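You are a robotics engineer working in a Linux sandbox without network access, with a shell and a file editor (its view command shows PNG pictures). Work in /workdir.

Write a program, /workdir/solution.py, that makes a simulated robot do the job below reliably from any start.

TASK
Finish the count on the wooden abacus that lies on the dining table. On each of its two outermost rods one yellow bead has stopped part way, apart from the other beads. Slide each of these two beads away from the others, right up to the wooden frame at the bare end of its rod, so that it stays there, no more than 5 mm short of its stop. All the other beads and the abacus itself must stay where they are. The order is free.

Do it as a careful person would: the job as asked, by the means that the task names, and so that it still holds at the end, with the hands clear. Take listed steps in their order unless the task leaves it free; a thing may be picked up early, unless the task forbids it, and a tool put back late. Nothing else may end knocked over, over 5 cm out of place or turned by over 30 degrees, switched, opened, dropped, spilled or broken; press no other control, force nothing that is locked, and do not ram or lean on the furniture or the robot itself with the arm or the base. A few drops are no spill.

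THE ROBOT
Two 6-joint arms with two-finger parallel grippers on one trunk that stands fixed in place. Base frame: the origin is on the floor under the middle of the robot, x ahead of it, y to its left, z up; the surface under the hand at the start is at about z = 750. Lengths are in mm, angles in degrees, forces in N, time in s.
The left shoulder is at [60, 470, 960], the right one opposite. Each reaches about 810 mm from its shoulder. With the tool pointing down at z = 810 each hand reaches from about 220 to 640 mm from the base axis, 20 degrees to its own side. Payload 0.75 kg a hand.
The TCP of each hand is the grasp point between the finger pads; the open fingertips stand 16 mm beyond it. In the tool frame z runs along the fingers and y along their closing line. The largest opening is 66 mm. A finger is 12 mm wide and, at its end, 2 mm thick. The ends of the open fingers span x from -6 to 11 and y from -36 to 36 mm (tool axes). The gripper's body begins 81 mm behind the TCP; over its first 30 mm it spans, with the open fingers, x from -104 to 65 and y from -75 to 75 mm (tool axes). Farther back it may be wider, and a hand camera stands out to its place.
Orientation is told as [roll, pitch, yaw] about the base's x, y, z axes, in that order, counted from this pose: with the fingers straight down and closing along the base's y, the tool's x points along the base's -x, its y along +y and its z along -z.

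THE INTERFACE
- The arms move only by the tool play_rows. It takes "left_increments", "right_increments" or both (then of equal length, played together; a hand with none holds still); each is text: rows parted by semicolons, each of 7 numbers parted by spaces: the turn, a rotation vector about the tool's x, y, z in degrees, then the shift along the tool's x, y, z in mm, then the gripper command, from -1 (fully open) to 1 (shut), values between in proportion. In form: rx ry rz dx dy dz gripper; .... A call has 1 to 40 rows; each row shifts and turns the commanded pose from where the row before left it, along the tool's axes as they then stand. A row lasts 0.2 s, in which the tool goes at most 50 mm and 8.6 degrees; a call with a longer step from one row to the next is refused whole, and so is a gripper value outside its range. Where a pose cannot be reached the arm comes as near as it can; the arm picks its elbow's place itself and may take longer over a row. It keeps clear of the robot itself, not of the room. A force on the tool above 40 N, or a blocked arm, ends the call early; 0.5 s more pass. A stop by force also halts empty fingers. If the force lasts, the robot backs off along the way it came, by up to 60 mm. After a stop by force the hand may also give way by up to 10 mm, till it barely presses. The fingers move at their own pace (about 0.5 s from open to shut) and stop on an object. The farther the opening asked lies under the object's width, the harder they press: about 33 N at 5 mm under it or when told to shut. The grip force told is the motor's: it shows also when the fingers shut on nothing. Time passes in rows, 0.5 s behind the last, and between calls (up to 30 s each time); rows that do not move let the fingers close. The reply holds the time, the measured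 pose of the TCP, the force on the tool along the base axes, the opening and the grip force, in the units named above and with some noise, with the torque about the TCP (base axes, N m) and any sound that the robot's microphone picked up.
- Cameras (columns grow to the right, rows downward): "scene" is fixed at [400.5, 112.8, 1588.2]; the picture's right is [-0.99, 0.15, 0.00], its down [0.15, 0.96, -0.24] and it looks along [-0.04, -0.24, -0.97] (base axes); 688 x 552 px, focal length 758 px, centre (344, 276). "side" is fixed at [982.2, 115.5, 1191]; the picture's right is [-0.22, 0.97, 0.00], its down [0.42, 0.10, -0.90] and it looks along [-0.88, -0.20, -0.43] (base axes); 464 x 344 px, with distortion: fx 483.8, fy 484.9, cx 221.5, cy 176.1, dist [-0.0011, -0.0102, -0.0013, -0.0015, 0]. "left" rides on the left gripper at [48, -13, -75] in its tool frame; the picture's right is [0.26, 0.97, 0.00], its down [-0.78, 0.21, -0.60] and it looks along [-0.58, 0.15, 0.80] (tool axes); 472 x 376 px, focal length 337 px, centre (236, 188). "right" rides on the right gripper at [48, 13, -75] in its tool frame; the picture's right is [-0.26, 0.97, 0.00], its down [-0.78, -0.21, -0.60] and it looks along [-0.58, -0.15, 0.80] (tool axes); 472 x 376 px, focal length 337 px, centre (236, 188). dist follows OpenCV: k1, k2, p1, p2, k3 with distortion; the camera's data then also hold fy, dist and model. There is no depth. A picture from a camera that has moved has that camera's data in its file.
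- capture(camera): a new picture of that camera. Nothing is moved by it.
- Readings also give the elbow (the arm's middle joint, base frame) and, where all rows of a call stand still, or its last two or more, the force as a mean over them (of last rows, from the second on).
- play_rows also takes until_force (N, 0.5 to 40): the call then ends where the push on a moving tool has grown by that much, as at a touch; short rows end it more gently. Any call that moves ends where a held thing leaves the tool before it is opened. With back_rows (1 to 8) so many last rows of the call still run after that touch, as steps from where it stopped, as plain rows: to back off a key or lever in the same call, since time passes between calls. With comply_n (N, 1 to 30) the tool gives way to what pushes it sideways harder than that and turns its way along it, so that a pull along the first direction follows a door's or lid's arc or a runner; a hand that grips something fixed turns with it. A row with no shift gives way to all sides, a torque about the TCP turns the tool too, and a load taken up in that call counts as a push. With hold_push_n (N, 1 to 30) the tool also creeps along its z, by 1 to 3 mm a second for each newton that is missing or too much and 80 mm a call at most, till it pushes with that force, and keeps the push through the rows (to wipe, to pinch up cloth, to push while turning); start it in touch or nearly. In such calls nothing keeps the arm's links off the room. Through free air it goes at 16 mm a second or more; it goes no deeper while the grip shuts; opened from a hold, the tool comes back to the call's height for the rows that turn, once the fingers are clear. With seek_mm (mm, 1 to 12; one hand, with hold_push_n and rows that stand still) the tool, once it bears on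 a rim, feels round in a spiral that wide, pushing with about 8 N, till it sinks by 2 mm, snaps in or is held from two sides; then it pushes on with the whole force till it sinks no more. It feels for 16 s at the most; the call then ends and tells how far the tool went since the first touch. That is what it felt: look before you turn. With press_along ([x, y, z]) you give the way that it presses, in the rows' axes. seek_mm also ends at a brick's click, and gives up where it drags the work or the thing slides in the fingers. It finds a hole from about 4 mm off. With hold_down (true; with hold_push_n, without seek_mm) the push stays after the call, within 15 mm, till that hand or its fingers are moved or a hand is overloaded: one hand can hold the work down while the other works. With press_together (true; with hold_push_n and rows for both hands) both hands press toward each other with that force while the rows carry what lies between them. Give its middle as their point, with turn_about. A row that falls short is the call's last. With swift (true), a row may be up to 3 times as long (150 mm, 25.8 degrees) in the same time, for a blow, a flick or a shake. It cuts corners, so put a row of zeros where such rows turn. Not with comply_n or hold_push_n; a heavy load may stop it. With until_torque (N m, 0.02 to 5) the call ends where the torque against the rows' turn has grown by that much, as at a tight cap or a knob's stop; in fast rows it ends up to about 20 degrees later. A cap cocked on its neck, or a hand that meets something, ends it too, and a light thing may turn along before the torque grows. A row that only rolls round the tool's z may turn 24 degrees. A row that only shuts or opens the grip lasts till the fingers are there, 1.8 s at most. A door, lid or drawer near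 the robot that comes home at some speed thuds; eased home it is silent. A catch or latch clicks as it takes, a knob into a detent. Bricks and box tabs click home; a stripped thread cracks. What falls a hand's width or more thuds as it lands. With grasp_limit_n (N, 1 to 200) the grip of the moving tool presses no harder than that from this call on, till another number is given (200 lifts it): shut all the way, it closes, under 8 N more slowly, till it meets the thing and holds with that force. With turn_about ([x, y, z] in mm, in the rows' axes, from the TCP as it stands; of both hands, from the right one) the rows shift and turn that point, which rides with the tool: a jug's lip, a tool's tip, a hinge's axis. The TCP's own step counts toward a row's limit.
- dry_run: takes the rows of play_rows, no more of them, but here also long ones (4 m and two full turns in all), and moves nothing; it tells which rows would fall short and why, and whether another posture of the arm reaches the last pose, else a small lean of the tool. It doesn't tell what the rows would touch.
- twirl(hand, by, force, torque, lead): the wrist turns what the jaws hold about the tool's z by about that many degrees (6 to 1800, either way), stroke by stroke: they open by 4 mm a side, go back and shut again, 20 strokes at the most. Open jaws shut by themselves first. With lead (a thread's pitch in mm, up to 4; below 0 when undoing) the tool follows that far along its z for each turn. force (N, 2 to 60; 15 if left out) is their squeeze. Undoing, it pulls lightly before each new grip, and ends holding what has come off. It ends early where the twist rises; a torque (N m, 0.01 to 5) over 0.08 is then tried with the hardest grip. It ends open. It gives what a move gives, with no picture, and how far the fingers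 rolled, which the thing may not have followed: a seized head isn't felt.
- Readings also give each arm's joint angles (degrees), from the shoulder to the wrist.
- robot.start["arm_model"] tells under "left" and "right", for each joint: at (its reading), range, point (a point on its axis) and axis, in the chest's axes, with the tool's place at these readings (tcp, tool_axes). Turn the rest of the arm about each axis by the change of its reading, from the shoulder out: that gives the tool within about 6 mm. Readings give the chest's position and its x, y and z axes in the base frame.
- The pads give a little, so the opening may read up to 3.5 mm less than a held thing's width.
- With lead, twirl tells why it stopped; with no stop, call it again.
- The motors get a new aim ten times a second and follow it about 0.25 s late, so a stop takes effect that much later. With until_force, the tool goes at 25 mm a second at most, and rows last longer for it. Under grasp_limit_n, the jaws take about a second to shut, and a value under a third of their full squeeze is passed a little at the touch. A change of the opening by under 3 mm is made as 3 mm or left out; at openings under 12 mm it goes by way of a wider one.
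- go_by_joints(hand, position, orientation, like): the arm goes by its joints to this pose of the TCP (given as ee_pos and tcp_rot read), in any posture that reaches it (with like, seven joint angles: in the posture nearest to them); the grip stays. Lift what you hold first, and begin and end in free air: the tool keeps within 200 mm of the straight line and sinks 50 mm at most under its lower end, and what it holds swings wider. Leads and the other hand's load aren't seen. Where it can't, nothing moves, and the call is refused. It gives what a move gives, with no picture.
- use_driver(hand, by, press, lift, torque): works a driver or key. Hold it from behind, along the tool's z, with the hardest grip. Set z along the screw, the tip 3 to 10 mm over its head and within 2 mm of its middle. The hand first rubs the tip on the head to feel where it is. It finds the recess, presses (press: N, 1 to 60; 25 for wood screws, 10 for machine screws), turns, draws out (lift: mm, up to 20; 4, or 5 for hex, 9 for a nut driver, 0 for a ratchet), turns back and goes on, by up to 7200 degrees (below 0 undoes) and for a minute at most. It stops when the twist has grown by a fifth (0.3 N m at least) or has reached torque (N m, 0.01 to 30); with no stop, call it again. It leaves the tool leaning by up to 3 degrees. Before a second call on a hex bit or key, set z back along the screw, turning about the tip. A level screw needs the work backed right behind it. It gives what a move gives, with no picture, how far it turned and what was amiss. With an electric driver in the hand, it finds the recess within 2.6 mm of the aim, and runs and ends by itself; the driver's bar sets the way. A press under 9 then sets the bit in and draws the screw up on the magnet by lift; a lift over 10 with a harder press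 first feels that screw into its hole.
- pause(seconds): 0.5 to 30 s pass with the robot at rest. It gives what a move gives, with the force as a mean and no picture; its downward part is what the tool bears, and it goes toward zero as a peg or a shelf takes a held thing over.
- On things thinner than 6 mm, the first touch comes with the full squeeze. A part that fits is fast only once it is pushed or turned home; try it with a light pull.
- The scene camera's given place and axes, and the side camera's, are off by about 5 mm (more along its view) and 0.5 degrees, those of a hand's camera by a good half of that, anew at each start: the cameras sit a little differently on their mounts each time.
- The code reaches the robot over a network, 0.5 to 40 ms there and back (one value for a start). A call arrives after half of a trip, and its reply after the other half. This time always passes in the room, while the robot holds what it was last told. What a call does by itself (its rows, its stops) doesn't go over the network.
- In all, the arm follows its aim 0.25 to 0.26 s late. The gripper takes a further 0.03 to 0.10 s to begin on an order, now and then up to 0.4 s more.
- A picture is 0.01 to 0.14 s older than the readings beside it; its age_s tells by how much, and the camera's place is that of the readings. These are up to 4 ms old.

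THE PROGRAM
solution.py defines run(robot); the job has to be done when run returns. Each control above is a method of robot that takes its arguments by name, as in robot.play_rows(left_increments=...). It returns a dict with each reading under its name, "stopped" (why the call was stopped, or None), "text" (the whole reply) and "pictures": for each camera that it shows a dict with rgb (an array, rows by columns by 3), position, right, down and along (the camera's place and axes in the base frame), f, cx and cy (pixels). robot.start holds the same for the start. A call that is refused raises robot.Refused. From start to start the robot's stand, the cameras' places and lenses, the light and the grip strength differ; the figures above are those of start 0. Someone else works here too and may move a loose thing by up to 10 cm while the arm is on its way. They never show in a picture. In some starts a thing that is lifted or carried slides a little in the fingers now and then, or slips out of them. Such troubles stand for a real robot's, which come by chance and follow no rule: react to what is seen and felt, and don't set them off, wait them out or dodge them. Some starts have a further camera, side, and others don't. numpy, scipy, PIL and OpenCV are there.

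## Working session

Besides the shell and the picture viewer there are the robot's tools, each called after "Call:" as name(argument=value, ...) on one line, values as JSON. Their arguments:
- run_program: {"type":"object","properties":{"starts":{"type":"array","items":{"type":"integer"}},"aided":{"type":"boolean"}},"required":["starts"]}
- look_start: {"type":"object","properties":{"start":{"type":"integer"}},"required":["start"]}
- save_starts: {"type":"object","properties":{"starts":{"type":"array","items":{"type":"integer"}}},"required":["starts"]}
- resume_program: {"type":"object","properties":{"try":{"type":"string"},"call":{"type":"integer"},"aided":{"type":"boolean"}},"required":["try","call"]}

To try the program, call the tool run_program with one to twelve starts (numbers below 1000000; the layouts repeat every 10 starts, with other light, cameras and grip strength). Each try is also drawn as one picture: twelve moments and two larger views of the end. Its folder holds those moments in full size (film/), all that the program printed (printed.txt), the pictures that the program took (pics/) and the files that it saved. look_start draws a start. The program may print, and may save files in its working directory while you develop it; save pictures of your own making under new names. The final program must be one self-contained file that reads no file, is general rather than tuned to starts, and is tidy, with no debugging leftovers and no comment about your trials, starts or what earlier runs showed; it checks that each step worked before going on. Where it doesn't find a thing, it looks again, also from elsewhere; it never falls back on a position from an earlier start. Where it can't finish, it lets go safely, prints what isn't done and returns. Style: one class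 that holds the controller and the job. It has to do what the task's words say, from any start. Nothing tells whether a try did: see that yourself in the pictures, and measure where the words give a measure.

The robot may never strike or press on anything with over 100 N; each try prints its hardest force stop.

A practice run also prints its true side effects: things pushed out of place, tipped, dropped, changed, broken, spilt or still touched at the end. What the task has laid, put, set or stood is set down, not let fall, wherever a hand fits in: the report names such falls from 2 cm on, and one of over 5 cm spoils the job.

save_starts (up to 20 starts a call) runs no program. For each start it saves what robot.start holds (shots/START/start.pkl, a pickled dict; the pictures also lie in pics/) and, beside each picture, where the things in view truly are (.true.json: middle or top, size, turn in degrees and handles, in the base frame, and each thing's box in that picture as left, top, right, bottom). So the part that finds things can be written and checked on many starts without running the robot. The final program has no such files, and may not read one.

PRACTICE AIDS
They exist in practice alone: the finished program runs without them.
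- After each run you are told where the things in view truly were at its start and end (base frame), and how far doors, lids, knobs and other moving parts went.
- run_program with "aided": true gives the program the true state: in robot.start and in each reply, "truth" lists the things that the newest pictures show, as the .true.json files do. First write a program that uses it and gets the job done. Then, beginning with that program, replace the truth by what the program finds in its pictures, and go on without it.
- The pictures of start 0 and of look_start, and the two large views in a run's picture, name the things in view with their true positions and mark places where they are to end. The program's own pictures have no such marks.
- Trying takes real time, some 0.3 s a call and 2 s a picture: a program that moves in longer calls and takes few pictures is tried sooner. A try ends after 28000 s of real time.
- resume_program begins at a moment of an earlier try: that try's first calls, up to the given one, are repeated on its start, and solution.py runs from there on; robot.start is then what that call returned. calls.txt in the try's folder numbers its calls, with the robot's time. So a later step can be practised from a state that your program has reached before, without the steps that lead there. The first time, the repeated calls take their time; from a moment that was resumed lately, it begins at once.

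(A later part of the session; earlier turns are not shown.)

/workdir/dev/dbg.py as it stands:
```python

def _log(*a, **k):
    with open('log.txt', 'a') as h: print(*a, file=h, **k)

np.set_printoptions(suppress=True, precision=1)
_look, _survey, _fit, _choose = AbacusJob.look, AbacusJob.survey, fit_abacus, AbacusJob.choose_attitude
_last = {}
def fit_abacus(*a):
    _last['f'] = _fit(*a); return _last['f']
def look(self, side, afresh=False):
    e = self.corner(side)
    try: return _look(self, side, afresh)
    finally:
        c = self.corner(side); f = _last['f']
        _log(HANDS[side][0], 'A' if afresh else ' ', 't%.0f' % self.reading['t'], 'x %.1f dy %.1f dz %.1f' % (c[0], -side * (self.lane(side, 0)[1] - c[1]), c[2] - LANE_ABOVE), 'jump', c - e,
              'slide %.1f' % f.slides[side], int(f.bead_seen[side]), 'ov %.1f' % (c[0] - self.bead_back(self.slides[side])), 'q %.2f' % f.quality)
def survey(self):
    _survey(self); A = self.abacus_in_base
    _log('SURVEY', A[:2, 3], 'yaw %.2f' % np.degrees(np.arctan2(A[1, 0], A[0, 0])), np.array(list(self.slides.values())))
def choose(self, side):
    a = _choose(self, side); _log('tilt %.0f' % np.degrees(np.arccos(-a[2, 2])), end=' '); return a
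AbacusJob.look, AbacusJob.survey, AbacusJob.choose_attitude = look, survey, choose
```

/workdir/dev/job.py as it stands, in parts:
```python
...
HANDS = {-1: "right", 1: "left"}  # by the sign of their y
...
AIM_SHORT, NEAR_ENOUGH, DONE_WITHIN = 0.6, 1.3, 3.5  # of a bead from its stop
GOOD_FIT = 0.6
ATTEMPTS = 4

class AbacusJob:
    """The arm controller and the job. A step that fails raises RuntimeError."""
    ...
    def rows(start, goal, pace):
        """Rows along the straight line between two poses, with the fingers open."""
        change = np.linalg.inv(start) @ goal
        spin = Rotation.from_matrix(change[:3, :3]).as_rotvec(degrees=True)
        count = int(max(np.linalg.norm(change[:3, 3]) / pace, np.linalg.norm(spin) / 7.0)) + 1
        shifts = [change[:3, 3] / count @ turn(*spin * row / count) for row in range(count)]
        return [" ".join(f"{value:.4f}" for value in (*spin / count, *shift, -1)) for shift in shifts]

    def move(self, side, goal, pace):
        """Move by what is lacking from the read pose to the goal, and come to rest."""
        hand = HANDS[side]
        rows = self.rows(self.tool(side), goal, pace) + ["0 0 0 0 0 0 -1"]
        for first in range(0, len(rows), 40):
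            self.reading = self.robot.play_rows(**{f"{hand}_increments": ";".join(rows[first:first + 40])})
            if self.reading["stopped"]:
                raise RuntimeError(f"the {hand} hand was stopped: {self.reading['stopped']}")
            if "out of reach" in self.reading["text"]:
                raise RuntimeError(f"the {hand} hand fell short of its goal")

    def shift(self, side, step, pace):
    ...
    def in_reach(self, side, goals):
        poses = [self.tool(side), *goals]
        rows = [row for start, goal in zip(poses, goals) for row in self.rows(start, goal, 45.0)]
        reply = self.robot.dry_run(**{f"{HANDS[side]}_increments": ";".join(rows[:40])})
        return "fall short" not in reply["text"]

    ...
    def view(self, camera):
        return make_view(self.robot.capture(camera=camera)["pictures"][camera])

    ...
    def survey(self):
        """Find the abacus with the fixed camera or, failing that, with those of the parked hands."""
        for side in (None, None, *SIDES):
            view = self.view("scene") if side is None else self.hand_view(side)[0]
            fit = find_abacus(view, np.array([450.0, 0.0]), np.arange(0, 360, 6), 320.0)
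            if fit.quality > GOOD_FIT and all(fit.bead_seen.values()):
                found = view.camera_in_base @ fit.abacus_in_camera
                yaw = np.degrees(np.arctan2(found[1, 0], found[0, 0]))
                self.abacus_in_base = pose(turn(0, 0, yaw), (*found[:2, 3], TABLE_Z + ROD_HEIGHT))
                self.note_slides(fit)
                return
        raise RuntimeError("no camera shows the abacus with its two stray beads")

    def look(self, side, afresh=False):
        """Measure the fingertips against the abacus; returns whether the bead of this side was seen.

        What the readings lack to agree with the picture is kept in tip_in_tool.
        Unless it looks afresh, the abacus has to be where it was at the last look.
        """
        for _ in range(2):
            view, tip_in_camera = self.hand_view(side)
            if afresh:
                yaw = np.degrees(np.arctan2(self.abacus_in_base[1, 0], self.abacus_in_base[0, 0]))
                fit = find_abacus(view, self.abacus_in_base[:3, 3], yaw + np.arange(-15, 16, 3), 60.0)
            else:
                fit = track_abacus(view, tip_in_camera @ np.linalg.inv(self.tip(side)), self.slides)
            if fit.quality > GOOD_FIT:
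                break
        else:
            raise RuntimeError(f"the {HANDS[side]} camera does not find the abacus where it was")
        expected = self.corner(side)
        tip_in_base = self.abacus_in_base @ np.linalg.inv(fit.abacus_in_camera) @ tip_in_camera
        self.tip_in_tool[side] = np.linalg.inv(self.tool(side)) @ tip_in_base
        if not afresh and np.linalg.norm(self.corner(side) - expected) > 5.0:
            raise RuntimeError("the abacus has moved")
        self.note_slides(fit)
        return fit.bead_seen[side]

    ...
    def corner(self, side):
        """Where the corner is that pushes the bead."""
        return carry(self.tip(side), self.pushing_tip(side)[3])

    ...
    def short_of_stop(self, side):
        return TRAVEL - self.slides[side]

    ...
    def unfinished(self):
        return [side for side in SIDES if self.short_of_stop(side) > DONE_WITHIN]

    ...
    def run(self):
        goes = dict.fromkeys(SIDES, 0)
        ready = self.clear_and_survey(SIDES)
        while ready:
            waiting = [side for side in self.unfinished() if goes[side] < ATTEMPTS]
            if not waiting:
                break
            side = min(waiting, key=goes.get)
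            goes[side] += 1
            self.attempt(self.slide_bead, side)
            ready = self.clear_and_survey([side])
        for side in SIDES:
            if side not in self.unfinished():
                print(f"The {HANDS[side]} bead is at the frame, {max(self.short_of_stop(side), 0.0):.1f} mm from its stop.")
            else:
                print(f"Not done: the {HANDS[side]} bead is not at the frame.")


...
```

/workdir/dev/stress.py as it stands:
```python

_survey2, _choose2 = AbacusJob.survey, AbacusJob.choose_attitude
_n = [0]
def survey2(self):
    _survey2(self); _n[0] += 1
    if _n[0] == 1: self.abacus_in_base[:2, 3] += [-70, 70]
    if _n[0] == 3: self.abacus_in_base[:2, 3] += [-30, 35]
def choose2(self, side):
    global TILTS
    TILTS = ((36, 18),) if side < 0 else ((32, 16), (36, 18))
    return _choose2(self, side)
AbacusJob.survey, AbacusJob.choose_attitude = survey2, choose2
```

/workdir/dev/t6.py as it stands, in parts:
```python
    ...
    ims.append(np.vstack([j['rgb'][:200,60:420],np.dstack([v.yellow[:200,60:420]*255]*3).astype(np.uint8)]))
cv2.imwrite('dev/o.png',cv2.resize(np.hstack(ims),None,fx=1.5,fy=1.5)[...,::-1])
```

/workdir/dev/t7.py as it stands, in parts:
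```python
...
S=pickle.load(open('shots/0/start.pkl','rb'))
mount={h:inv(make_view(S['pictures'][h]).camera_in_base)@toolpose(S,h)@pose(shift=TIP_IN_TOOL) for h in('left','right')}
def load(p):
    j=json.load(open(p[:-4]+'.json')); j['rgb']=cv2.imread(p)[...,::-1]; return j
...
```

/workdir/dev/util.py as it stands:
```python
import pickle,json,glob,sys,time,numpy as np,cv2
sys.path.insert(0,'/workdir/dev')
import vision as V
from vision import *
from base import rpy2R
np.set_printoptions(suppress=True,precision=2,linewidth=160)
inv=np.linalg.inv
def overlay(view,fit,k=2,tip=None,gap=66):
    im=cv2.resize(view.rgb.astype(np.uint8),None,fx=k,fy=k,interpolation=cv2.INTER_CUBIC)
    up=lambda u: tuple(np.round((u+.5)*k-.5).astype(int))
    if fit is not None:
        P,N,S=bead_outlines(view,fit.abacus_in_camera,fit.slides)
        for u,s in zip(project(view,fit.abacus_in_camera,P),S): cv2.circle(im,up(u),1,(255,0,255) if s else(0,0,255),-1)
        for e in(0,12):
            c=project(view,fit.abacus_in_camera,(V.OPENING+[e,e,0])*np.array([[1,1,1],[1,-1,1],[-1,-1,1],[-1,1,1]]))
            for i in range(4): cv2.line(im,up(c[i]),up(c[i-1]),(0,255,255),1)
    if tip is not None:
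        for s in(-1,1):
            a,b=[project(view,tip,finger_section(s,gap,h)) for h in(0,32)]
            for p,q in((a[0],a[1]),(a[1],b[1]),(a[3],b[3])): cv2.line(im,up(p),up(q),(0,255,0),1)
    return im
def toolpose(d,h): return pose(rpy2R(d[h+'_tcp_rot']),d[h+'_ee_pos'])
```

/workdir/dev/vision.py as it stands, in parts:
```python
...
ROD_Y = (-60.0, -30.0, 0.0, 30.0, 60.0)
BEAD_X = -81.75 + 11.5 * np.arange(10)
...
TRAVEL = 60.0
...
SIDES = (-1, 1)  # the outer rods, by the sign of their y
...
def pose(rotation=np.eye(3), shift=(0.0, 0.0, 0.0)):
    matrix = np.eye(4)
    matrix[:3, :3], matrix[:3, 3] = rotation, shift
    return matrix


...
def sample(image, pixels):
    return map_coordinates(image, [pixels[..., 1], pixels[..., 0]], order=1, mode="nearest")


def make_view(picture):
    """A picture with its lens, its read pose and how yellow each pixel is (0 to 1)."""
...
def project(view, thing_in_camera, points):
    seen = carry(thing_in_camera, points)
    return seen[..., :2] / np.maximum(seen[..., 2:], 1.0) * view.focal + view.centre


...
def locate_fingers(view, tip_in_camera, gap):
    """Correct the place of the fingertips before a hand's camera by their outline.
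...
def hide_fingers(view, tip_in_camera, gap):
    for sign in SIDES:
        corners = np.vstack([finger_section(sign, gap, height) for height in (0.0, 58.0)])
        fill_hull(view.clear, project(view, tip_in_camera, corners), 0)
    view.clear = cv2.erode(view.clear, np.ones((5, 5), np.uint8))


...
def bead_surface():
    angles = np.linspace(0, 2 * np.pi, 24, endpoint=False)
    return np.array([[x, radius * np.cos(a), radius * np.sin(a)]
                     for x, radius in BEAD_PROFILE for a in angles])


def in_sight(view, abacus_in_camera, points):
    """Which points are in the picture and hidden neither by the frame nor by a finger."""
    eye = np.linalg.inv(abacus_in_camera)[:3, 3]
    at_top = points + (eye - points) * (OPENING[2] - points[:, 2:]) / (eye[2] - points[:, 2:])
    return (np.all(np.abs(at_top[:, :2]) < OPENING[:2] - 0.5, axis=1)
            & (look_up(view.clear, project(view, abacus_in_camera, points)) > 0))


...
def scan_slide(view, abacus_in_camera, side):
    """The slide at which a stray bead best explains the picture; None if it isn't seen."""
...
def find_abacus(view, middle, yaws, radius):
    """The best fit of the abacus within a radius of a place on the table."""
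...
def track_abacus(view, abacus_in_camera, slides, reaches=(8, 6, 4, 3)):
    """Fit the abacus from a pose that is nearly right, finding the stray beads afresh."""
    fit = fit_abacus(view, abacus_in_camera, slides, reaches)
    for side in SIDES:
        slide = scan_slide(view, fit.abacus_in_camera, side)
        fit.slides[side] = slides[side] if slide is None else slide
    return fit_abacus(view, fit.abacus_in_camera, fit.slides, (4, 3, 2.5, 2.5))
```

```bash
cd /workdir && cat > dev/t8.py <<'EOF'
import sys; sys.path.insert(0,'dev')
from t7 import *
def scan2(view, abacus_in_camera, side):
    slides = np.arange(0.0, TRAVEL + 0.1, 1.0)
    scores = []
    for slide in slides:
        points = 0.9 * bead_surface() + [BEAD_X[-1] + slide, side * ROD_Y[-1], 0.0]
        yellow = sample(view.yellow, project(view, abacus_in_camera, points))
        scores.append(np.mean((2.0 * yellow - 1.0) * in_sight(view, abacus_in_camera, points)))
    return slides[np.argmax(scores)], max(scores)
def ev(r):
    p,h,tip,T,sl,q,seen=r
    v=make_view(load(p))
    if tip is not None: hide_fingers(v,tip,66.)
    new={s:scan2(v,T,s) for s in SIDES}; old={s:scan_slide(v,T,s) for s in SIDES}
    f=fit_abacus(v,T,{s:new[s][0] for s in SIDES},(4,3,2.5,2.5))
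    return [(p,h,s,np.nan if old[s] is None else old[s],*new[s],sl[s],seen[s],f.slides[s],f.bead_seen[s],q,f.quality) for s in SIDES]
if __name__=='__main__':
    R=pickle.load(open('dev/fits.pkl','rb'))
    with Pool(2) as P: E=sum(P.map(ev,R),[])
    pickle.dump(E,open('dev/ev.pkl','wb'))
    for kind in('scene','own','other'):
        e=[x for x in E if (x[1]=='scene')==(kind=='scene') and (kind=='scene' or (x[1]=={-1:'right',1:'left'}[x[2]])==(kind=='own'))]
        a=np.array([x[3:] for x in e],float); ok=a[:,6]>0
        print(kind,len(a),'seen old',a[:,4].sum(),'new',ok.sum(),'old err',np.nanpercentile(a[ok,0]-a[ok,5],[0,5,50,95,100]),'new err',np.percentile(a[ok,1]-a[ok,5],[0,5,50,95,100]))
        print('  score seen',np.percentile(a[ok,2],[0,1,5,50]),'unseen',np.percentile(a[~ok,2],[50,95,100]) if (~ok).any() else None)
        for x in e:
            if x[7] and (not x[9] or abs(x[6]-x[8])>.7) or (x[9] and not 33<x[8]<62) or (not x[9] and x[5]>.25): print('   ',x[0][5:],x[2],np.array(x[3:],float))
EOF
time python dev/t8.py
```

```text
scene 100 seen old 100.0 new 100 old err [-1.38 -1.01  0.34  1.26  1.4 ] new err [-1.06 -0.61 -0.01  0.48  0.89]
  score seen [0.32 0.33 0.35 0.57] unseen None
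own 467 seen old 297.0 new 301 old err [-3.05 -2.    0.41  2.06  2.86] new err [-0.54 -0.4   0.06  1.02  2.17]
  score seen [0.06 0.11 0.24 0.55] unseen [0.   0.22 0.35]
    008_start103/pics/061_left.png 1 [34.   38.    0.23 34.97  1.   35.65  0.    0.86  0.84]
    008_start110/pics/061_left.png 1 [33.   37.    0.34 34.96  1.   36.13  0.    0.9   0.88]
    012_start103/pics/033_left.png 1 [35.   39.    0.22 35.36  1.   39.    0.    0.8   0.79]
    012_start103/pics/092_left.png 1 [37.   42.    0.22 37.85  1.   42.    0.    0.78  0.77]
    012_start103/pics/094_left.png 1 [38.   42.    0.21 37.84  1.   42.02  0.    0.78  0.76]
    012_start103/pics/128_right.png -1 [46.   48.    0.35 45.54  1.   47.91  0.    0.82  0.8 ]
    012_start2/pics/025_left.png 1 [34.   38.    0.31 34.96  1.   37.64  0.    0.84  0.83]
    012_start2/pics/061_right.png -1 [34.   38.    0.31 35.11  1.   35.99  0.    0.86  0.85]
    012_start2/pics/089_right.png -1 [38.   42.    0.29 39.47  1.   41.39  0.    0.86  0.85]
other 467 seen old 337.0 new 345 old err [-4.62 -1.65  0.18  2.48  6.98] new err [-2.61 -0.95  0.06  0.63  3.1 ]
  score seen [0.06 0.1  0.17 0.57] unseen [0.   0.21 0.33]
    007_start1/pics/073_left.png -1 [60.   55.    0.31 58.92  1.   55.51  0.    0.95  0.9 ]
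    008_start106/pics/077_left.png -1 [60.   56.    0.22 59.83  1.   56.63  0.    0.95  0.93]
    008_start107/pics/075_left.png -1 [60.   56.    0.23 59.73  1.   56.21  0.    0.93  0.91]
    008_start110/pics/075_left.png -1 [60.   57.    0.26 59.8   0.   57.16  0.    0.93  0.92]
    008_start111/pics/075_left.png -1 [60.   56.    0.33 60.72  0.   56.57  0.    0.89  0.9 ]
    012_start2/pics/043_left.png -1 [  nan 46.    0.   34.67  1.   46.    0.    0.86  0.82]
real	0m15.885s
user	0m31.129s
sys	0m0.238s
```

```bash
cd /workdir && cat > dev/t9.py <<'EOF'
import sys; sys.path.insert(0,'dev')
from t7 import *
R={r[0]:r for r in pickle.load(open('dev/fits.pkl','rb'))}
ims=[]
for p,s in(('008_start103/pics/061_left.png',1),('012_start103/pics/092_left.png',1),('012_start2/pics/089_right.png',-1),('008_start106/pics/077_left.png',-1)):
    p,h,tip,T,sl,q,seen=R['runs/'+p]
    v=make_view(load(p)); hide_fingers(v,tip,66.)
    pts=0.9*bead_surface()+[BEAD_X[-1]+sl[s],s*60,0]
    u=project(v,T,pts); ok=in_sight(v,T,pts)
    c=np.clip(u.mean(0).astype(int),[60,50],[412,326]); k=3
    a=cv2.resize(v.rgb.astype(np.uint8),None,fx=k,fy=k); b=cv2.resize(np.dstack([v.yellow*255]*3).astype(np.uint8),None,fx=k,fy=k)
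    for x,o in zip(u,ok): cv2.circle(b,tuple(((x+.5)*k).astype(int)),2,(255,0,0) if o else (0,0,255),-1)
    cut=lambda i:i[k*(c[1]-50):k*(c[1]+50),k*(c[0]-60):k*(c[0]+60)]
    ims.append(np.vstack([cut(a),cut(b)]))
cv2.imwrite('dev/o.png',np.hstack(ims)[...,::-1])
EOF
python dev/t9.py
```

```text
(no output)
```

View /workdir/dev/o.png

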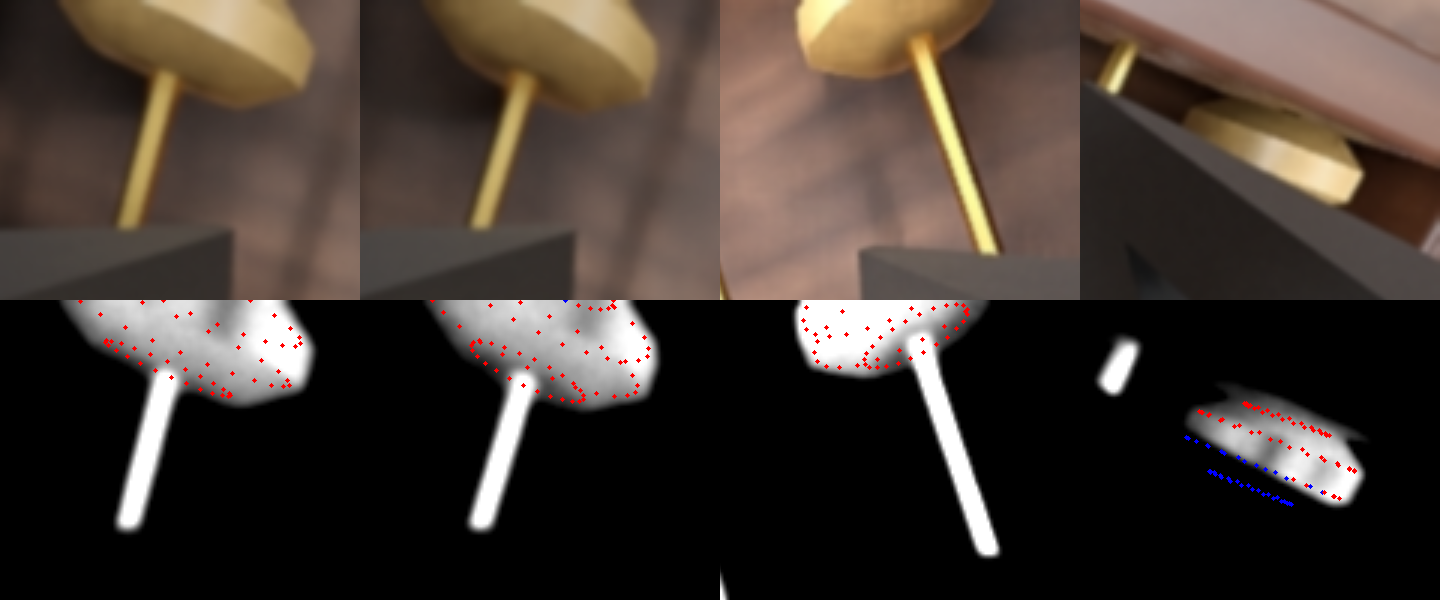

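```bash
cd /workdir && sed -i 's/(2.0 \* yellow - 1.0)/np.minimum(5.0 * yellow - 1.0, 1.0)/' dev/t8.py && python dev/t8.py; sed -i 's/0.9 \* bead_surface()/bead_surface()/' dev/t8.py && echo ---- && python dev/t8.py
```

```text
scene 100 seen old 100.0 new 100 old err [-1.37 -1.01  0.34  1.26  1.4 ] new err [-1.06 -0.85 -0.04  0.65  1.01]
  score seen [0.91 0.91 0.98 1.  ] unseen None
own 467 seen old 297.0 new 311 old err [-3.05 -2.    0.37  2.05  2.86] new err [-0.79 -0.35  0.05  0.83  1.09]
  score seen [0.17 0.21 0.43 0.98] unseen [0.   0.06 0.16]
other 467 seen old 337.0 new 345 old err [-4.63 -1.64  0.18  2.5   6.97] new err [-1.63 -0.75  0.08  0.9   1.09]
  score seen [0.16 0.21 0.38 1.  ] unseen [0.   0.48 0.71]
    007_start0/pics/052_left.png -1 [  nan  0.    0.26 60.62  0.    0.    0.    0.95  0.92]
    007_start0/pics/075_left.png -1 [60.   60.    0.49 59.98  0.   59.94  0.    0.9   0.9 ]
    007_start0/pics/077_left.png -1 [  nan 60.    0.4  61.51  0.   60.26  0.    0.92  0.92]
    007_start0/pics/079_left.png -1 [  nan 60.    0.3  61.76  0.   61.72  0.    0.87  0.86]
    008_start103/pics/075_left.png -1 [  nan 60.    0.35 59.18  0.   61.87  0.    0.85  0.84]
    008_start105/pics/071_left.png -1 [60.   60.    0.68 60.24  1.   60.98  1.    0.95  0.94]
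    008_start105/pics/073_left.png -1 [60.   60.    0.51 60.51  0.   60.51  0.    0.9   0.9 ]
    008_start106/pics/079_left.png -1 [60.   60.    0.4  60.03  0.   60.03  0.    0.9   0.9 ]
    008_start107/pics/077_left.png -1 [60.   59.    0.44 59.85  0.   59.73  0.    0.87  0.87]
    008_start108/pics/073_left.png -1 [60.   60.    0.41 59.29  1.   59.35  0.    0.94  0.94]
    008_start110/pics/075_left.png -1 [60.   60.    0.48 59.8   0.   59.79  0.    0.93  0.93]
    008_start110/pics/077_left.png -1 [  nan 60.    0.34 62.61  0.   62.35  0.    0.91  0.91]
    008_start111/pics/073_left.png -1 [59.   60.    0.71 60.75  1.   60.88  0.    0.9   0.89]
    008_start111/pics/075_left.png -1 [60.   60.    0.65 60.72  0.   60.75  0.    0.89  0.89]
    008_start111/pics/077_left.png -1 [60.   59.    0.46 60.68  0.   60.67  0.    0.89  0.89]
    008_start112/pics/071_left.png -1 [60.   60.    0.68 59.99  0.   60.    0.    0.84  0.84]
    008_start112/pics/073_left.png -1 [60.   60.    0.48 60.46  0.   60.31  0.    0.87  0.87]
    008_start112/pics/075_left.png -1 [  nan 59.    0.37 60.61  0.   60.65  0.    0.82  0.82]
----
scene 100 seen old 100.0 new 100 old err [-1.37 -1.01  0.34  1.26  1.36] new err [-1.06 -0.46  0.03  0.45  0.55]
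  score seen [0.7  0.73 0.76 0.93] unseen None
own 467 seen old 297.0 new 308 old err [-3.05 -1.98  0.37  2.06  2.86] new err [-0.84 -0.5   0.05  1.03  2.26]
  score seen [0.16 0.21 0.37 0.66] unseen [0.   0.1  0.66]
    008_start105/pics/071_left.png 1 [58.   60.    0.61 57.45  1.   61.06  0.    0.95  0.85]
    008_start110/pics/036_right.png -1 [58.   60.    0.66 57.45  1.   61.21  0.    0.92  0.85]
    012_start103/pics/059_right.png -1 [33.   37.    0.31 35.13  0.   35.11  0.    0.82  0.81]
other 467 seen old 337.0 new 349 old err [-4.62 -1.65  0.18  2.42  6.97] new err [-2.14 -0.76  0.08  0.6   1.12]
  score seen [0.14 0.18 0.33 0.86] unseen [0.   0.4  0.62]
    007_start0/pics/075_left.png -1 [60.   60.    0.44 59.98  0.   59.94  0.    0.9   0.9 ]
    007_start0/pics/077_left.png -1 [  nan 60.    0.37 61.51  0.   60.26  0.    0.92  0.92]
    007_start0/pics/079_left.png -1 [  nan 60.    0.32 61.76  0.   61.72  0.    0.87  0.86]
    008_start103/pics/075_left.png -1 [  nan 59.    0.32 59.18  0.   59.18  0.    0.85  0.85]
    008_start105/pics/071_left.png -1 [60.   60.    0.58 60.24  1.   60.95  1.    0.95  0.85]
    008_start107/pics/077_left.png -1 [60.   58.    0.41 59.85  0.   59.7   0.    0.87  0.87]
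    008_start110/pics/077_left.png -1 [  nan 60.    0.32 62.61  0.   62.35  0.    0.91  0.91]
    008_start111/pics/073_left.png -1 [59.   60.    0.62 60.75  1.   60.89  0.    0.9   0.89]
    008_start111/pics/075_left.png -1 [60.   60.    0.58 60.72  0.   60.75  0.    0.89  0.89]
    008_start111/pics/077_left.png -1 [60.   59.    0.41 60.68  0.   60.67  0.    0.89  0.89]
    008_start112/pics/071_left.png -1 [60.   60.    0.58 59.99  0.   60.    0.    0.84  0.84]
    008_start112/pics/073_left.png -1 [60.   58.    0.4  60.46  0.   59.83  0.    0.87  0.87]
    008_start112/pics/075_left.png -1 [  nan 59.    0.34 60.61  0.   60.65  0.    0.82  0.82]
```

```bash
cd /workdir && python - <<'EOF'
def edit(path, pairs):
    s = open(path).read()
    for a,b in pairs:
        assert s.count(a)==1, a
        s = s.replace(a,b)
    open(path,'w').write(s)
edit('dev/vision.py', [('''    slides = np.arange(0.0, TRAVEL + 0.1, 1.0)
    scores = []
    for slide in slides:
        wings = np.array([[BEAD_X[-1] + slide + x, side * ROD_Y[-1] + y, 0.0]
                          for x in (-2.5, 0.0, 2.5) for y in (-8, -6, -4, 4, 6, 8)])
        yellow = sample(view.yellow, project(view, abacus_in_camera, wings))
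        scores.append(np.mean(yellow * in_sight(view, abacus_in_camera, wings)))
''','''    slides = np.arange(0.0, TRAVEL + 0.1, 1.0)
    body = 0.9 * bead_surface()
    scores = []
    for slide in slides:
        points = body + [BEAD_X[-1] + slide, side * ROD_Y[-1], 0.0]
        yellow = sample(view.yellow, project(view, abacus_in_camera, points))
        evidence = np.minimum(5.0 * yellow - 1.0, 1.0)
        scores.append(np.mean(evidence * in_sight(view, abacus_in_camera, points)))
''')])
edit('dev/job.py', [
('GOOD_FIT = 0.6\n','FOUND_FIT, TRACKED_FIT = 0.72, 0.6  # least share of the outlines that agree with the picture\n'),
('if fit.quality > GOOD_FIT and all','if fit.quality > FOUND_FIT and all'),
('yaw + np.arange(-15, 16, 3), 60.0)','yaw + np.arange(-15, 16, 3), 120.0)'),
('''            if fit.quality > GOOD_FIT:
                break''','''            if fit.quality > (FOUND_FIT if afresh else TRACKED_FIT):
                break'''),
('''        if not afresh and np.linalg.norm(self.corner(side) - expected) > 5.0:''','''        if np.linalg.norm(self.corner(side) - expected) > (35.0 if afresh else 5.0):'''),
('''        Unless it looks afresh, the abacus has to be where it was at the last look.
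''','''        Afresh, after a long move, it searches for the abacus; else it follows it from the last look.
'''),
('''        for first in range(0, len(rows), 40):
            self.reading = self.robot.play_rows(**{f"{hand}_increments": ";".join(rows[first:first + 40])})
            if self.reading["stopped"]:
                raise RuntimeError(f"the {hand} hand was stopped: {self.reading['stopped']}")
            if "out of reach" in self.reading["text"]:
                raise RuntimeError(f"the {hand} hand fell short of its goal")
''','''        self.reading = self.robot.play_rows(**{f"{hand}_increments": ";".join(rows)})
        if self.reading["stopped"]:
            raise RuntimeError(f"the {hand} hand was stopped: {self.reading['stopped']}")
        if "out of reach" in self.reading["text"]:
            raise RuntimeError(f"the {hand} hand fell short of its goal")
'''),
('";".join(rows[:40])','";".join(rows)'),
('''            if side not in self.unfinished():
                print(f"The {HANDS[side]} bead is at the frame, {max(self.short_of_stop(side), 0.0):.1f} mm from its stop.")
            else:
                print(f"Not done: the {HANDS[side]} bead is not at the frame.")
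''','''            if side in self.unfinished():
                print(f"Not done: the {HANDS[side]} bead was not seen at the frame.")
            else:
                short = max(self.short_of_stop(side), 0.0)
                print(f"The {HANDS[side]} bead is at the frame, about {short:.0f} mm from its stop.")
'''),
])
EOF
cat dev/vision.py dev/job.py dev/dbg.py dev/stress.py > solution.py
```

```text
(no output)
```

Call:
run_program(starts=[103,2])

```text
start 103: the program ran to its end; ended at 81 s after 75 calls; force stops 0; side effects: none; picture: runs/013_start103/film.png
truly, at the start (base frame, mm): bead 1 of the ones middle [487.0, 10.0, 769.0], slid to 35.0 (shut 0.0, open 60.0); bead 1 of the ten thousands middle [487.0, -110.0, 769.0], slid to 35.0 (shut 0.0, open 60.0); bead 6 of the ten thousands middle [394.0, -110.0, 769.0], slid to 0.0 (shut 0.0, open 60.0); bead 7 of the ten thousands middle [383.0, -110.0, 769.0], slid to 0.0 (shut 0.0, open 60.0); bead 5 of the ten thousands middle [406.0, -110.0, 769.0], slid to 0.0 (shut 0.0, open 60.0); bead 8 of the ten thousands middle [371.0, -110.0, 769.0], slid to 0.0 (shut 0.0, open 60.0); bead 4 of the ten thousands middle [417.0, -110.0, 769.0], slid to 0.0 (shut 0.0, open 60.0); bead 9 of the ten thousands middle [360.0, -110.0, 769.0], slid to 0.0 (shut 0.0, open 60.0); bead 3 of the ten thousands middle [429.0, -110.0, 769.0], slid to 0.0 (shut 0.0, open 60.0); bead 10 of the ten thousands middle [348.0, -110.0, 769.0], slid to 0.0 (shut 0.0, open 60.0); bead 2 of the ten thousands middle [440.0, -110.0, 769.0], slid to 0.0 (shut 0.0, open 60.0); bead 10 of the ones middle [348.0, 10.0, 769.0], slid to 0.0 (shut 0.0, open 60.0); bead 9 of the ones middle [360.0, 10.0, 769.0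], slid to 0.0 (shut 0.0, open 60.0); bead 8 of the ones middle [371.0, 10.0, 769.0], slid to 0.0 (shut 0.0, open 60.0); bead 6 of the thousands middle [394.0, -80.0, 769.0], slid to 0.0 (shut 0.0, open 60.0); bead 7 of the ones middle [383.0, 10.0, 769.0], slid to 0.0 (shut 0.0, open 60.0)
truly, at the end (base frame, mm): bead 1 of the ones middle [511.0, 10.0, 769.0], slid to 59.5 (shut 0.0, open 60.0); bead 1 of the ten thousands middle [511.0, -110.0, 769.0], slid to 58.9 (shut 0.0, open 60.0); bead 6 of the ten thousands middle [394.0, -110.0, 769.0], slid to 0.0 (shut 0.0, open 60.0); bead 5 of the ten thousands middle [406.0, -110.0, 769.0], slid to 0.0 (shut 0.0, open 60.0); bead 7 of the ten thousands middle [383.0, -110.0, 769.0], slid to 0.0 (shut 0.0, open 60.0); bead 4 of the ten thousands middle [417.0, -110.0, 769.0], slid to 0.0 (shut 0.0, open 60.0); bead 8 of the ten thousands middle [371.0, -110.0, 769.0], slid to 0.0 (shut 0.0, open 60.0); bead 3 of the ten thousands middle [429.0, -110.0, 769.0], slid to 0.0 (shut 0.0, open 60.0); bead 9 of the ten thousands middle [360.0, -110.0, 769.0], slid to 0.0 (shut 0.0, open 60.0); bead 2 of the ten thousands middle [440.0, -110.0, 769.0], slid to 0.0 (shut 0.0, open 60.0); bead 10 of the ten thousands middle [348.0, -110.0, 769.0], slid to 0.0 (shut 0.0, open 60.0); bead 6 of the thousands middle [394.0, -80.0, 769.0], slid to 0.0 (shut 0.0, open 60.0); bead 5 of the thousands middle [406.0, -80.0, 769.0], slid to 0.0 (shut 0.0, open 60.0); bead 7 of the thousands middle [383.0, -80.0, 769.0], slid to 0.0 (shut 0.0, open 60.0); bead 4 of the thousands middle [417.0, -80.0, 769.0], slid to 0.0 (shut 0.0, open 60.0); bead 8 of the thousands middle [371.0, -80.0, 769.0], slid to 0.0 (shut 0.0, open 60.0)
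truly, parts that move: bead 1 of the ones slides from 0 (shut) to 60 (open) mm: 35 at the start, 35 to 59.5 on the way, 59.5 at the end; bead 1 of the ten thousands slides from 0 (shut) to 60 (open) mm: 35 at the start, 35 to 58.9 on the way, 58.9 at the end; bead 6 of the ten thousands slides from 0 (shut) to 60 (open) mm: 0 at the start, 0 to 0 on the way, 0 at the end; bead 7 of the ten thousands slides from 0 (shut) to 60 (open) mm: 0 at the start, 0 to 0 on the way, 0 at the end; bead 5 of the ten thousands slides from 0 (shut) to 60 (open) mm: 0 at the start, 0 to 0 on the way, 0 at the end; bead 8 of the ten thousands slides from 0 (shut) to 60 (open) mm: 0 at the start, 0 to 0 on the way, 0 at the end; bead 4 of the ten thousands slides from 0 (shut) to 60 (open) mm: 0 at the start, 0 to 0 on the way, 0 at the end; bead 9 of the ten thousands slides from 0 (shut) to 60 (open) mm: 0 at the start, 0 to 0 on the way, 0 at the end
slide_bead: the abacus has moved
slide_bead: the abacus has moved
The right bead is at the frame, about 2 mm from its stop.
The left bead is at the frame, about 1 mm from its stop.

start 2: the program ran to its end; ended at 82 s after 75 calls; force stops 0; side effects: none; picture: runs/013_start2/film.png
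truly, at the start (base frame, mm): bead 1 of the ones middle [487.0, 60.0, 769.0], slid to 35.0 (shut 0.0, open 60.0); bead 1 of the ten thousands middle [487.0, -60.0, 769.0], slid to 35.0 (shut 0.0, open 60.0); bead 7 of the ones middle [383.0, 60.0, 769.0], slid to 0.0 (shut 0.0, open 60.0); bead 6 of the ones middle [394.0, 60.0, 769.0], slid to 0.0 (shut 0.0, open 60.0); bead 8 of the ones middle [371.0, 60.0, 769.0], slid to 0.0 (shut 0.0, open 60.0); bead 5 of the ones middle [406.0, 60.0, 769.0], slid to 0.0 (shut 0.0, open 60.0); bead 9 of the ones middle [360.0, 60.0, 769.0], slid to 0.0 (shut 0.0, open 60.0); bead 4 of the ones middle [417.0, 60.0, 769.0], slid to 0.0 (shut 0.0, open 60.0); bead 10 of the ones middle [348.0, 60.0, 769.0], slid to 0.0 (shut 0.0, open 60.0); bead 3 of the ones middle [429.0, 60.0, 769.0], slid to 0.0 (shut 0.0, open 60.0); bead 2 of the ones middle [440.0, 60.0, 769.0], slid to 0.0 (shut 0.0, open 60.0); bead 7 of the tens middle [383.0, 30.0, 769.0], slid to 0.0 (shut 0.0, open 60.0); bead 6 of the tens middle [394.0, 30.0, 769.0], slid to 0.0 (shut 0.0, open 60.0); bead 8 of the tens middle [371.0, 30.0, 769.0], slid to 0.0 (shut 0.0, open 60.0); bead 5 of the tens middle [406.0, 30.0, 769.0], slid to 0.0 (shut 0.0, open 60.0); bead 9 of the tens middle [360.0, 30.0, 769.0], slid to 0.0 (shut 0.0, open 60.0)
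truly, at the end (base frame, mm): bead 1 of the ones middle [511.0, 60.0, 769.0], slid to 59.7 (shut 0.0, open 60.0); bead 1 of the ten thousands middle [511.0, -60.0, 769.0], slid to 59.1 (shut 0.0, open 60.0); bead 6 of the ten thousands middle [394.0, -60.0, 769.0], slid to 0.0 (shut 0.0, open 60.0); bead 7 of the ten thousands middle [383.0, -60.0, 769.0], slid to 0.0 (shut 0.0, open 60.0); bead 5 of the ten thousands middle [406.0, -60.0, 769.0], slid to 0.0 (shut 0.0, open 60.0); bead 8 of the ten thousands middle [371.0, -60.0, 769.0], slid to 0.0 (shut 0.0, open 60.0); bead 4 of the ten thousands middle [417.0, -60.0, 769.0], slid to 0.0 (shut 0.0, open 60.0); bead 9 of the ten thousands middle [360.0, -60.0, 769.0], slid to 0.0 (shut 0.0, open 60.0); bead 3 of the ten thousands middle [429.0, -60.0, 769.0], slid to 0.0 (shut 0.0, open 60.0); bead 10 of the ten thousands middle [348.0, -60.0, 769.0], slid to 0.0 (shut 0.0, open 60.0); bead 2 of the ten thousands middle [440.0, -60.0, 769.0], slid to 0.0 (shut 0.0, open 60.0); bead 7 of the ones middle [383.0, 60.0, 769.0], slid to 0.0 (shut 0.0, open 60.0); bead 6 of the ones middle [394.0, 60.0, 769.0], slid to 0.0 (shut 0.0, open 60.0); bead 8 of the ones middle [371.0, 60.0, 769.0], slid to 0.0 (shut 0.0, open 60.0); bead 5 of the ones middle [406.0, 60.0, 769.0], slid to 0.0 (shut 0.0, open 60.0); bead 9 of the ones middle [360.0, 60.0, 769.0], slid to 0.0 (shut 0.0, open 60.0)
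truly, parts that move: bead 1 of the ones slides from 0 (shut) to 60 (open) mm: 35 at the start, 35 to 59.7 on the way, 59.7 at the end; bead 1 of the ten thousands slides from 0 (shut) to 60 (open) mm: 35 at the start, 35 to 59.1 on the way, 59.1 at the end; bead 7 of the ones slides from 0 (shut) to 60 (open) mm: 0 at the start, 0 to 0 on the way, 0 at the end; bead 6 of the ones slides from 0 (shut) to 60 (open) mm: 0 at the start, 0 to 0 on the way, 0 at the end; bead 8 of the ones slides from 0 (shut) to 60 (open) mm: 0 at the start, 0 to 0 on the way, 0 at the end; bead 5 of the ones slides from 0 (shut) to 60 (open) mm: 0 at the start, 0 to 0 on the way, 0 at the end; bead 9 of the ones slides from 0 (shut) to 60 (open) mm: 0 at the start, 0 to 0 on the way, 0 at the end; bead 4 of the ones slides from 0 (shut) to 60 (open) mm: 0 at the start, 0 to 0 on the way, 0 at the end
slide_bead: the abacus has moved
slide_bead: the abacus has moved
The right bead is at the frame, about 2 mm from its stop.
The left bead is at the frame, about 1 mm from its stop.
```

```bash
cd /workdir && cat > dev/t10.py <<'EOF'
import sys; sys.path.insert(0,'dev')
from t7 import *
import warnings; warnings.simplefilter('error')
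rng=np.random.default_rng(0)
for cam in('scene','left','right'):
    for name in('black','noise','yellow','flip'):
        p=dict(S['pictures'][cam]); a=p['rgb']
        p['rgb']={'black':a*0,'noise':rng.integers(0,255,a.shape).astype(np.uint8),'yellow':a*0+np.uint8([220,190,60]),'flip':np.roll(a[::-1],150,1)}[name]
        v=make_view(p); sh=None
        if cam!='scene':
            t,sh=locate_fingers(v,mount[cam],66.); hide_fingers(v,t,66.)
        f=find_abacus(v,np.array([450.,0]),np.arange(0,360,6),320.)
        g=track_abacus(v,inv(v.camera_in_base)@pose(shift=(430,900,769)),f.slides)
        print(cam,name,'%.2f %.2f'%(f.quality,g.quality),sh)
EOF
python dev/t10.py
cat > dev/stress2.py <<'EOF'

_view3 = AbacusJob.view
def view3(self, camera):
    v = _view3(self, camera)
    if camera == "scene": v.yellow[:] = 0
    return v
AbacusJob.view = view3
EOF
cat dev/vision.py dev/job.py dev/dbg.py dev/stress2.py > solution.py
```

```text
scene black 0.00 0.00 None
scene noise 0.44 0.00 None
scene yellow 0.00 0.00 None
scene flip 0.94 0.00 None
left black 0.00 0.00 0.0
left noise 0.49 0.00 0.7631578947368421
left yellow 0.00 0.00 0.0
left flip 0.25 0.00 0.2236842105263158
right black 0.00 0.00 0.0
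right noise 0.46 0.00 0.8223684210526315
right yellow 0.00 0.00 0.0
right flip 0.16 0.00 0.35526315789473684
```

Call:
run_program(starts=[103,1])

```text
start 103: the program ran to its end; ended at 71 s after 78 calls; force stops 0; side effects: none; picture: runs/014_start103/film.png
truly, at the start (base frame, mm): bead 1 of the ones middle [487.0, 10.0, 769.0], slid to 35.0 (shut 0.0, open 60.0); bead 1 of the ten thousands middle [487.0, -110.0, 769.0], slid to 35.0 (shut 0.0, open 60.0); bead 6 of the ten thousands middle [394.0, -110.0, 769.0], slid to 0.0 (shut 0.0, open 60.0); bead 7 of the ten thousands middle [383.0, -110.0, 769.0], slid to 0.0 (shut 0.0, open 60.0); bead 5 of the ten thousands middle [406.0, -110.0, 769.0], slid to 0.0 (shut 0.0, open 60.0); bead 8 of the ten thousands middle [371.0, -110.0, 769.0], slid to 0.0 (shut 0.0, open 60.0); bead 4 of the ten thousands middle [417.0, -110.0, 769.0], slid to 0.0 (shut 0.0, open 60.0); bead 9 of the ten thousands middle [360.0, -110.0, 769.0], slid to 0.0 (shut 0.0, open 60.0); bead 3 of the ten thousands middle [429.0, -110.0, 769.0], slid to 0.0 (shut 0.0, open 60.0); bead 10 of the ten thousands middle [348.0, -110.0, 769.0], slid to 0.0 (shut 0.0, open 60.0); bead 2 of the ten thousands middle [440.0, -110.0, 769.0], slid to 0.0 (shut 0.0, open 60.0); bead 10 of the ones middle [348.0, 10.0, 769.0], slid to 0.0 (shut 0.0, open 60.0); bead 9 of the ones middle [360.0, 10.0, 769.0], slid to 0.0 (shut 0.0, open 60.0); bead 8 of the ones middle [371.0, 10.0, 769.0], slid to 0.0 (shut 0.0, open 60.0); bead 6 of the thousands middle [394.0, -80.0, 769.0], slid to 0.0 (shut 0.0, open 60.0); bead 7 of the ones middle [383.0, 10.0, 769.0], slid to 0.0 (shut 0.0, open 60.0)
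truly, at the end (base frame, mm): bead 1 of the ones middle [511.0, 10.0, 769.0], slid to 59.3 (shut 0.0, open 60.0); bead 1 of the ten thousands middle [511.0, -110.0, 769.0], slid to 59.5 (shut 0.0, open 60.0); bead 6 of the ten thousands middle [394.0, -110.0, 769.0], slid to 0.0 (shut 0.0, open 60.0); bead 7 of the ten thousands middle [383.0, -110.0, 769.0], slid to 0.0 (shut 0.0, open 60.0); bead 5 of the ten thousands middle [406.0, -110.0, 769.0], slid to 0.0 (shut 0.0, open 60.0); bead 8 of the ten thousands middle [371.0, -110.0, 769.0], slid to 0.0 (shut 0.0, open 60.0); bead 4 of the ten thousands middle [417.0, -110.0, 769.0], slid to 0.0 (shut 0.0, open 60.0); bead 9 of the ten thousands middle [360.0, -110.0, 769.0], slid to 0.0 (shut 0.0, open 60.0); bead 3 of the ten thousands middle [429.0, -110.0, 769.0], slid to 0.0 (shut 0.0, open 60.0); bead 10 of the ten thousands middle [348.0, -110.0, 769.0], slid to 0.0 (shut 0.0, open 60.0); bead 2 of the ten thousands middle [440.0, -110.0, 769.0], slid to 0.0 (shut 0.0, open 60.0); bead 6 of the thousands middle [394.0, -80.0, 769.0], slid to 0.0 (shut 0.0, open 60.0); bead 7 of the thousands middle [383.0, -80.0, 769.0], slid to 0.0 (shut 0.0, open 60.0); bead 5 of the thousands middle [406.0, -80.0, 769.0], slid to 0.0 (shut 0.0, open 60.0); bead 8 of the thousands middle [371.0, -80.0, 769.0], slid to 0.0 (shut 0.0, open 60.0); bead 4 of the thousands middle [417.0, -80.0, 769.0], slid to 0.0 (shut 0.0, open 60.0)
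truly, parts that move: bead 1 of the ones slides from 0 (shut) to 60 (open) mm: 35 at the start, 35 to 59.3 on the way, 59.3 at the end; bead 1 of the ten thousands slides from 0 (shut) to 60 (open) mm: 35 at the start, 35 to 59.5 on the way, 59.5 at the end; bead 6 of the ten thousands slides from 0 (shut) to 60 (open) mm: 0 at the start, 0 to 0 on the way, 0 at the end; bead 7 of the ten thousands slides from 0 (shut) to 60 (open) mm: 0 at the start, 0 to 0 on the way, 0 at the end; bead 5 of the ten thousands slides from 0 (shut) to 60 (open) mm: 0 at the start, 0 to 0 on the way, 0 at the end; bead 8 of the ten thousands slides from 0 (shut) to 60 (open) mm: 0 at the start, 0 to 0 on the way, 0 at the end; bead 4 of the ten thousands slides from 0 (shut) to 60 (open) mm: 0 at the start, 0 to 0 on the way, 0 at the end; bead 9 of the ten thousands slides from 0 (shut) to 60 (open) mm: 0 at the start, 0 to 0 on the way, 0 at the end
The right bead is at the frame, about 0 mm from its stop.
The left bead is at the frame, about 0 mm from its stop.

start 1: the program ran to its end; ended at 69 s after 73 calls; force stops 0; side effects: none; picture: runs/014_start1/film.png
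truly, at the start (base frame, mm): bead 1 of the ones middle [437.0, 60.0, 769.0], slid to 35.0 (shut 0.0, open 60.0); bead 1 of the ten thousands middle [437.0, -60.0, 769.0], slid to 35.0 (shut 0.0, open 60.0); bead 3 of the ones middle [379.0, 60.0, 769.0], slid to 0.0 (shut 0.0, open 60.0); bead 4 of the ones middle [367.0, 60.0, 769.0], slid to 0.0 (shut 0.0, open 60.0); bead 2 of the ones middle [390.0, 60.0, 769.0], slid to 0.0 (shut 0.0, open 60.0); bead 5 of the ones middle [356.0, 60.0, 769.0], slid to 0.0 (shut 0.0, open 60.0); bead 6 of the ones middle [344.0, 60.0, 769.0], slid to 0.0 (shut 0.0, open 60.0); bead 7 of the ones middle [333.0, 60.0, 769.0], slid to 0.0 (shut 0.0, open 60.0); bead 8 of the ones middle [321.0, 60.0, 769.0], slid to 0.0 (shut 0.0, open 60.0); bead 9 of the ones middle [310.0, 60.0, 769.0], slid to 0.0 (shut 0.0, open 60.0); bead 10 of the ones middle [298.0, 60.0, 769.0], slid to 0.0 (shut 0.0, open 60.0); bead 8 of the ten thousands middle [321.0, -60.0, 769.0], slid to 0.0 (shut 0.0, open 60.0); bead 7 of the ten thousands middle [333.0, -60.0, 769.0], slid to 0.0 (shut 0.0, open 60.0); bead 9 of the ten thousands middle [310.0, -60.0, 769.0], slid to 0.0 (shut 0.0, open 60.0); bead 6 of the ten thousands middle [344.0, -60.0, 769.0], slid to 0.0 (shut 0.0, open 60.0); bead 10 of the ten thousands middle [298.0, -60.0, 769.0], slid to 0.0 (shut 0.0, open 60.0)
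truly, at the end (base frame, mm): bead 1 of the ones middle [462.0, 60.0, 769.0], slid to 59.7 (shut 0.0, open 60.0); bead 1 of the ten thousands middle [461.0, -60.0, 769.0], slid to 59.5 (shut 0.0, open 60.0); sour cherry middle [584.0, -289.0, 763.0], turned 130.0 degrees; sour cherry middle [584.0, -263.0, 763.0], turned -140.0 degrees; sour cherry middle [584.0, -237.0, 763.0], turned 41.0 degrees; sour cherry middle [584.0, -211.0, 763.0], turned 176.0 degrees; bead 2 of the ones middle [390.0, 60.0, 769.0], slid to 0.0 (shut 0.0, open 60.0); bead 3 of the ones middle [379.0, 60.0, 769.0], slid to 0.0 (shut 0.0, open 60.0); bead 4 of the ones middle [367.0, 60.0, 769.0], slid to 0.0 (shut 0.0, open 60.0); bead 5 of the ones middle [356.0, 60.0, 769.0], slid to 0.0 (shut 0.0, open 60.0); bead 2 of the ten thousands middle [390.0, -60.0, 769.0], slid to 0.0 (shut 0.0, open 60.0); bead 6 of the ones middle [344.0, 60.0, 769.0], slid to 0.0 (shut 0.0, open 60.0); bead 3 of the ten thousands middle [379.0, -60.0, 769.0], slid to 0.0 (shut 0.0, open 60.0); bead 4 of the ten thousands middle [367.0, -60.0, 769.0], slid to 0.0 (shut 0.0, open 60.0); sour cherry middle [610.0, -289.0, 763.0], turned -70.0 degrees; sour cherry middle [610.0, -264.0, 763.0], turned -174.0 degrees
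truly, parts that move: bead 1 of the ones slides from 0 (shut) to 60 (open) mm: 35 at the start, 35 to 59.7 on the way, 59.7 at the end; bead 1 of the ten thousands slides from 0 (shut) to 60 (open) mm: 35 at the start, 35 to 59.5 on the way, 59.5 at the end; bead 3 of the ones slides from 0 (shut) to 60 (open) mm: 0 at the start, 0 to 0 on the way, 0 at the end; bead 4 of the ones slides from 0 (shut) to 60 (open) mm: 0 at the start, 0 to 0 on the way, 0 at the end; bead 2 of the ones slides from 0 (shut) to 60 (open) mm: 0 at the start, 0 to 0 on the way, 0 at the end; bead 5 of the ones slides from 0 (shut) to 60 (open) mm: 0 at the start, 0 to 0 on the way, 0 at the end; bead 6 of the ones slides from 0 (shut) to 60 (open) mm: 0 at the start, 0 to 0 on the way, 0 at the end; bead 7 of the ones slides from 0 (shut) to 60 (open) mm: 0 at the start, 0 to 0 on the way, 0 at the end
The right bead is at the frame, about 0 mm from its stop.
The left bead is at the frame, about 0 mm from its stop.
```

```bash
cd /workdir && cat dev/vision.py dev/job.py > solution.py && python -m py_compile solution.py && (python -m pyflakes solution.py 2>/dev/null; true); grep -nE "open\(|_log|truth|pickle|GOOD_FIT" solution.py; awk 'length>120' solution.py; wc -l solution.py; md5sum solution.py; sed -n '/^# The motions/,/^class /p' solution.py
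```

```text
598 solution.py
23fbd8fa048e5c2d8a422dad288ccb16  solution.py
# The motions.
HANDS = {-1: "right", 1: "left"}  # by the sign of their y
POINTING_DOWN = np.diag([-1.0, 1.0, -1.0])
PARK = np.array([390.0, 280.0, 1010.0])  # of the left hand; the right one mirrors it
TILTS = ((20, 10), (24, 12), (28, 14), (32, 16), (36, 18))  # forward and inward, for ever more reach
TURNED_ROUND = 172.0
LANE_INSIDE, LANE_ABOVE = 5.5, 4.0  # where the fingertip runs beside the rod
HOVER = 90.0
SLANT = 0.8  # forward for each mm down, so that no loaded joint has to reverse
FAST, SLOW, GENTLE = 30.0, 5.0, 2.0  # mm a row
AIM_SHORT, NEAR_ENOUGH, DONE_WITHIN = 0.6, 1.3, 3.5  # of a bead from its stop
FOUND_FIT, TRACKED_FIT = 0.72, 0.6  # least share of the outlines that agree with the picture
ATTEMPTS = 4


class AbacusJob:
```

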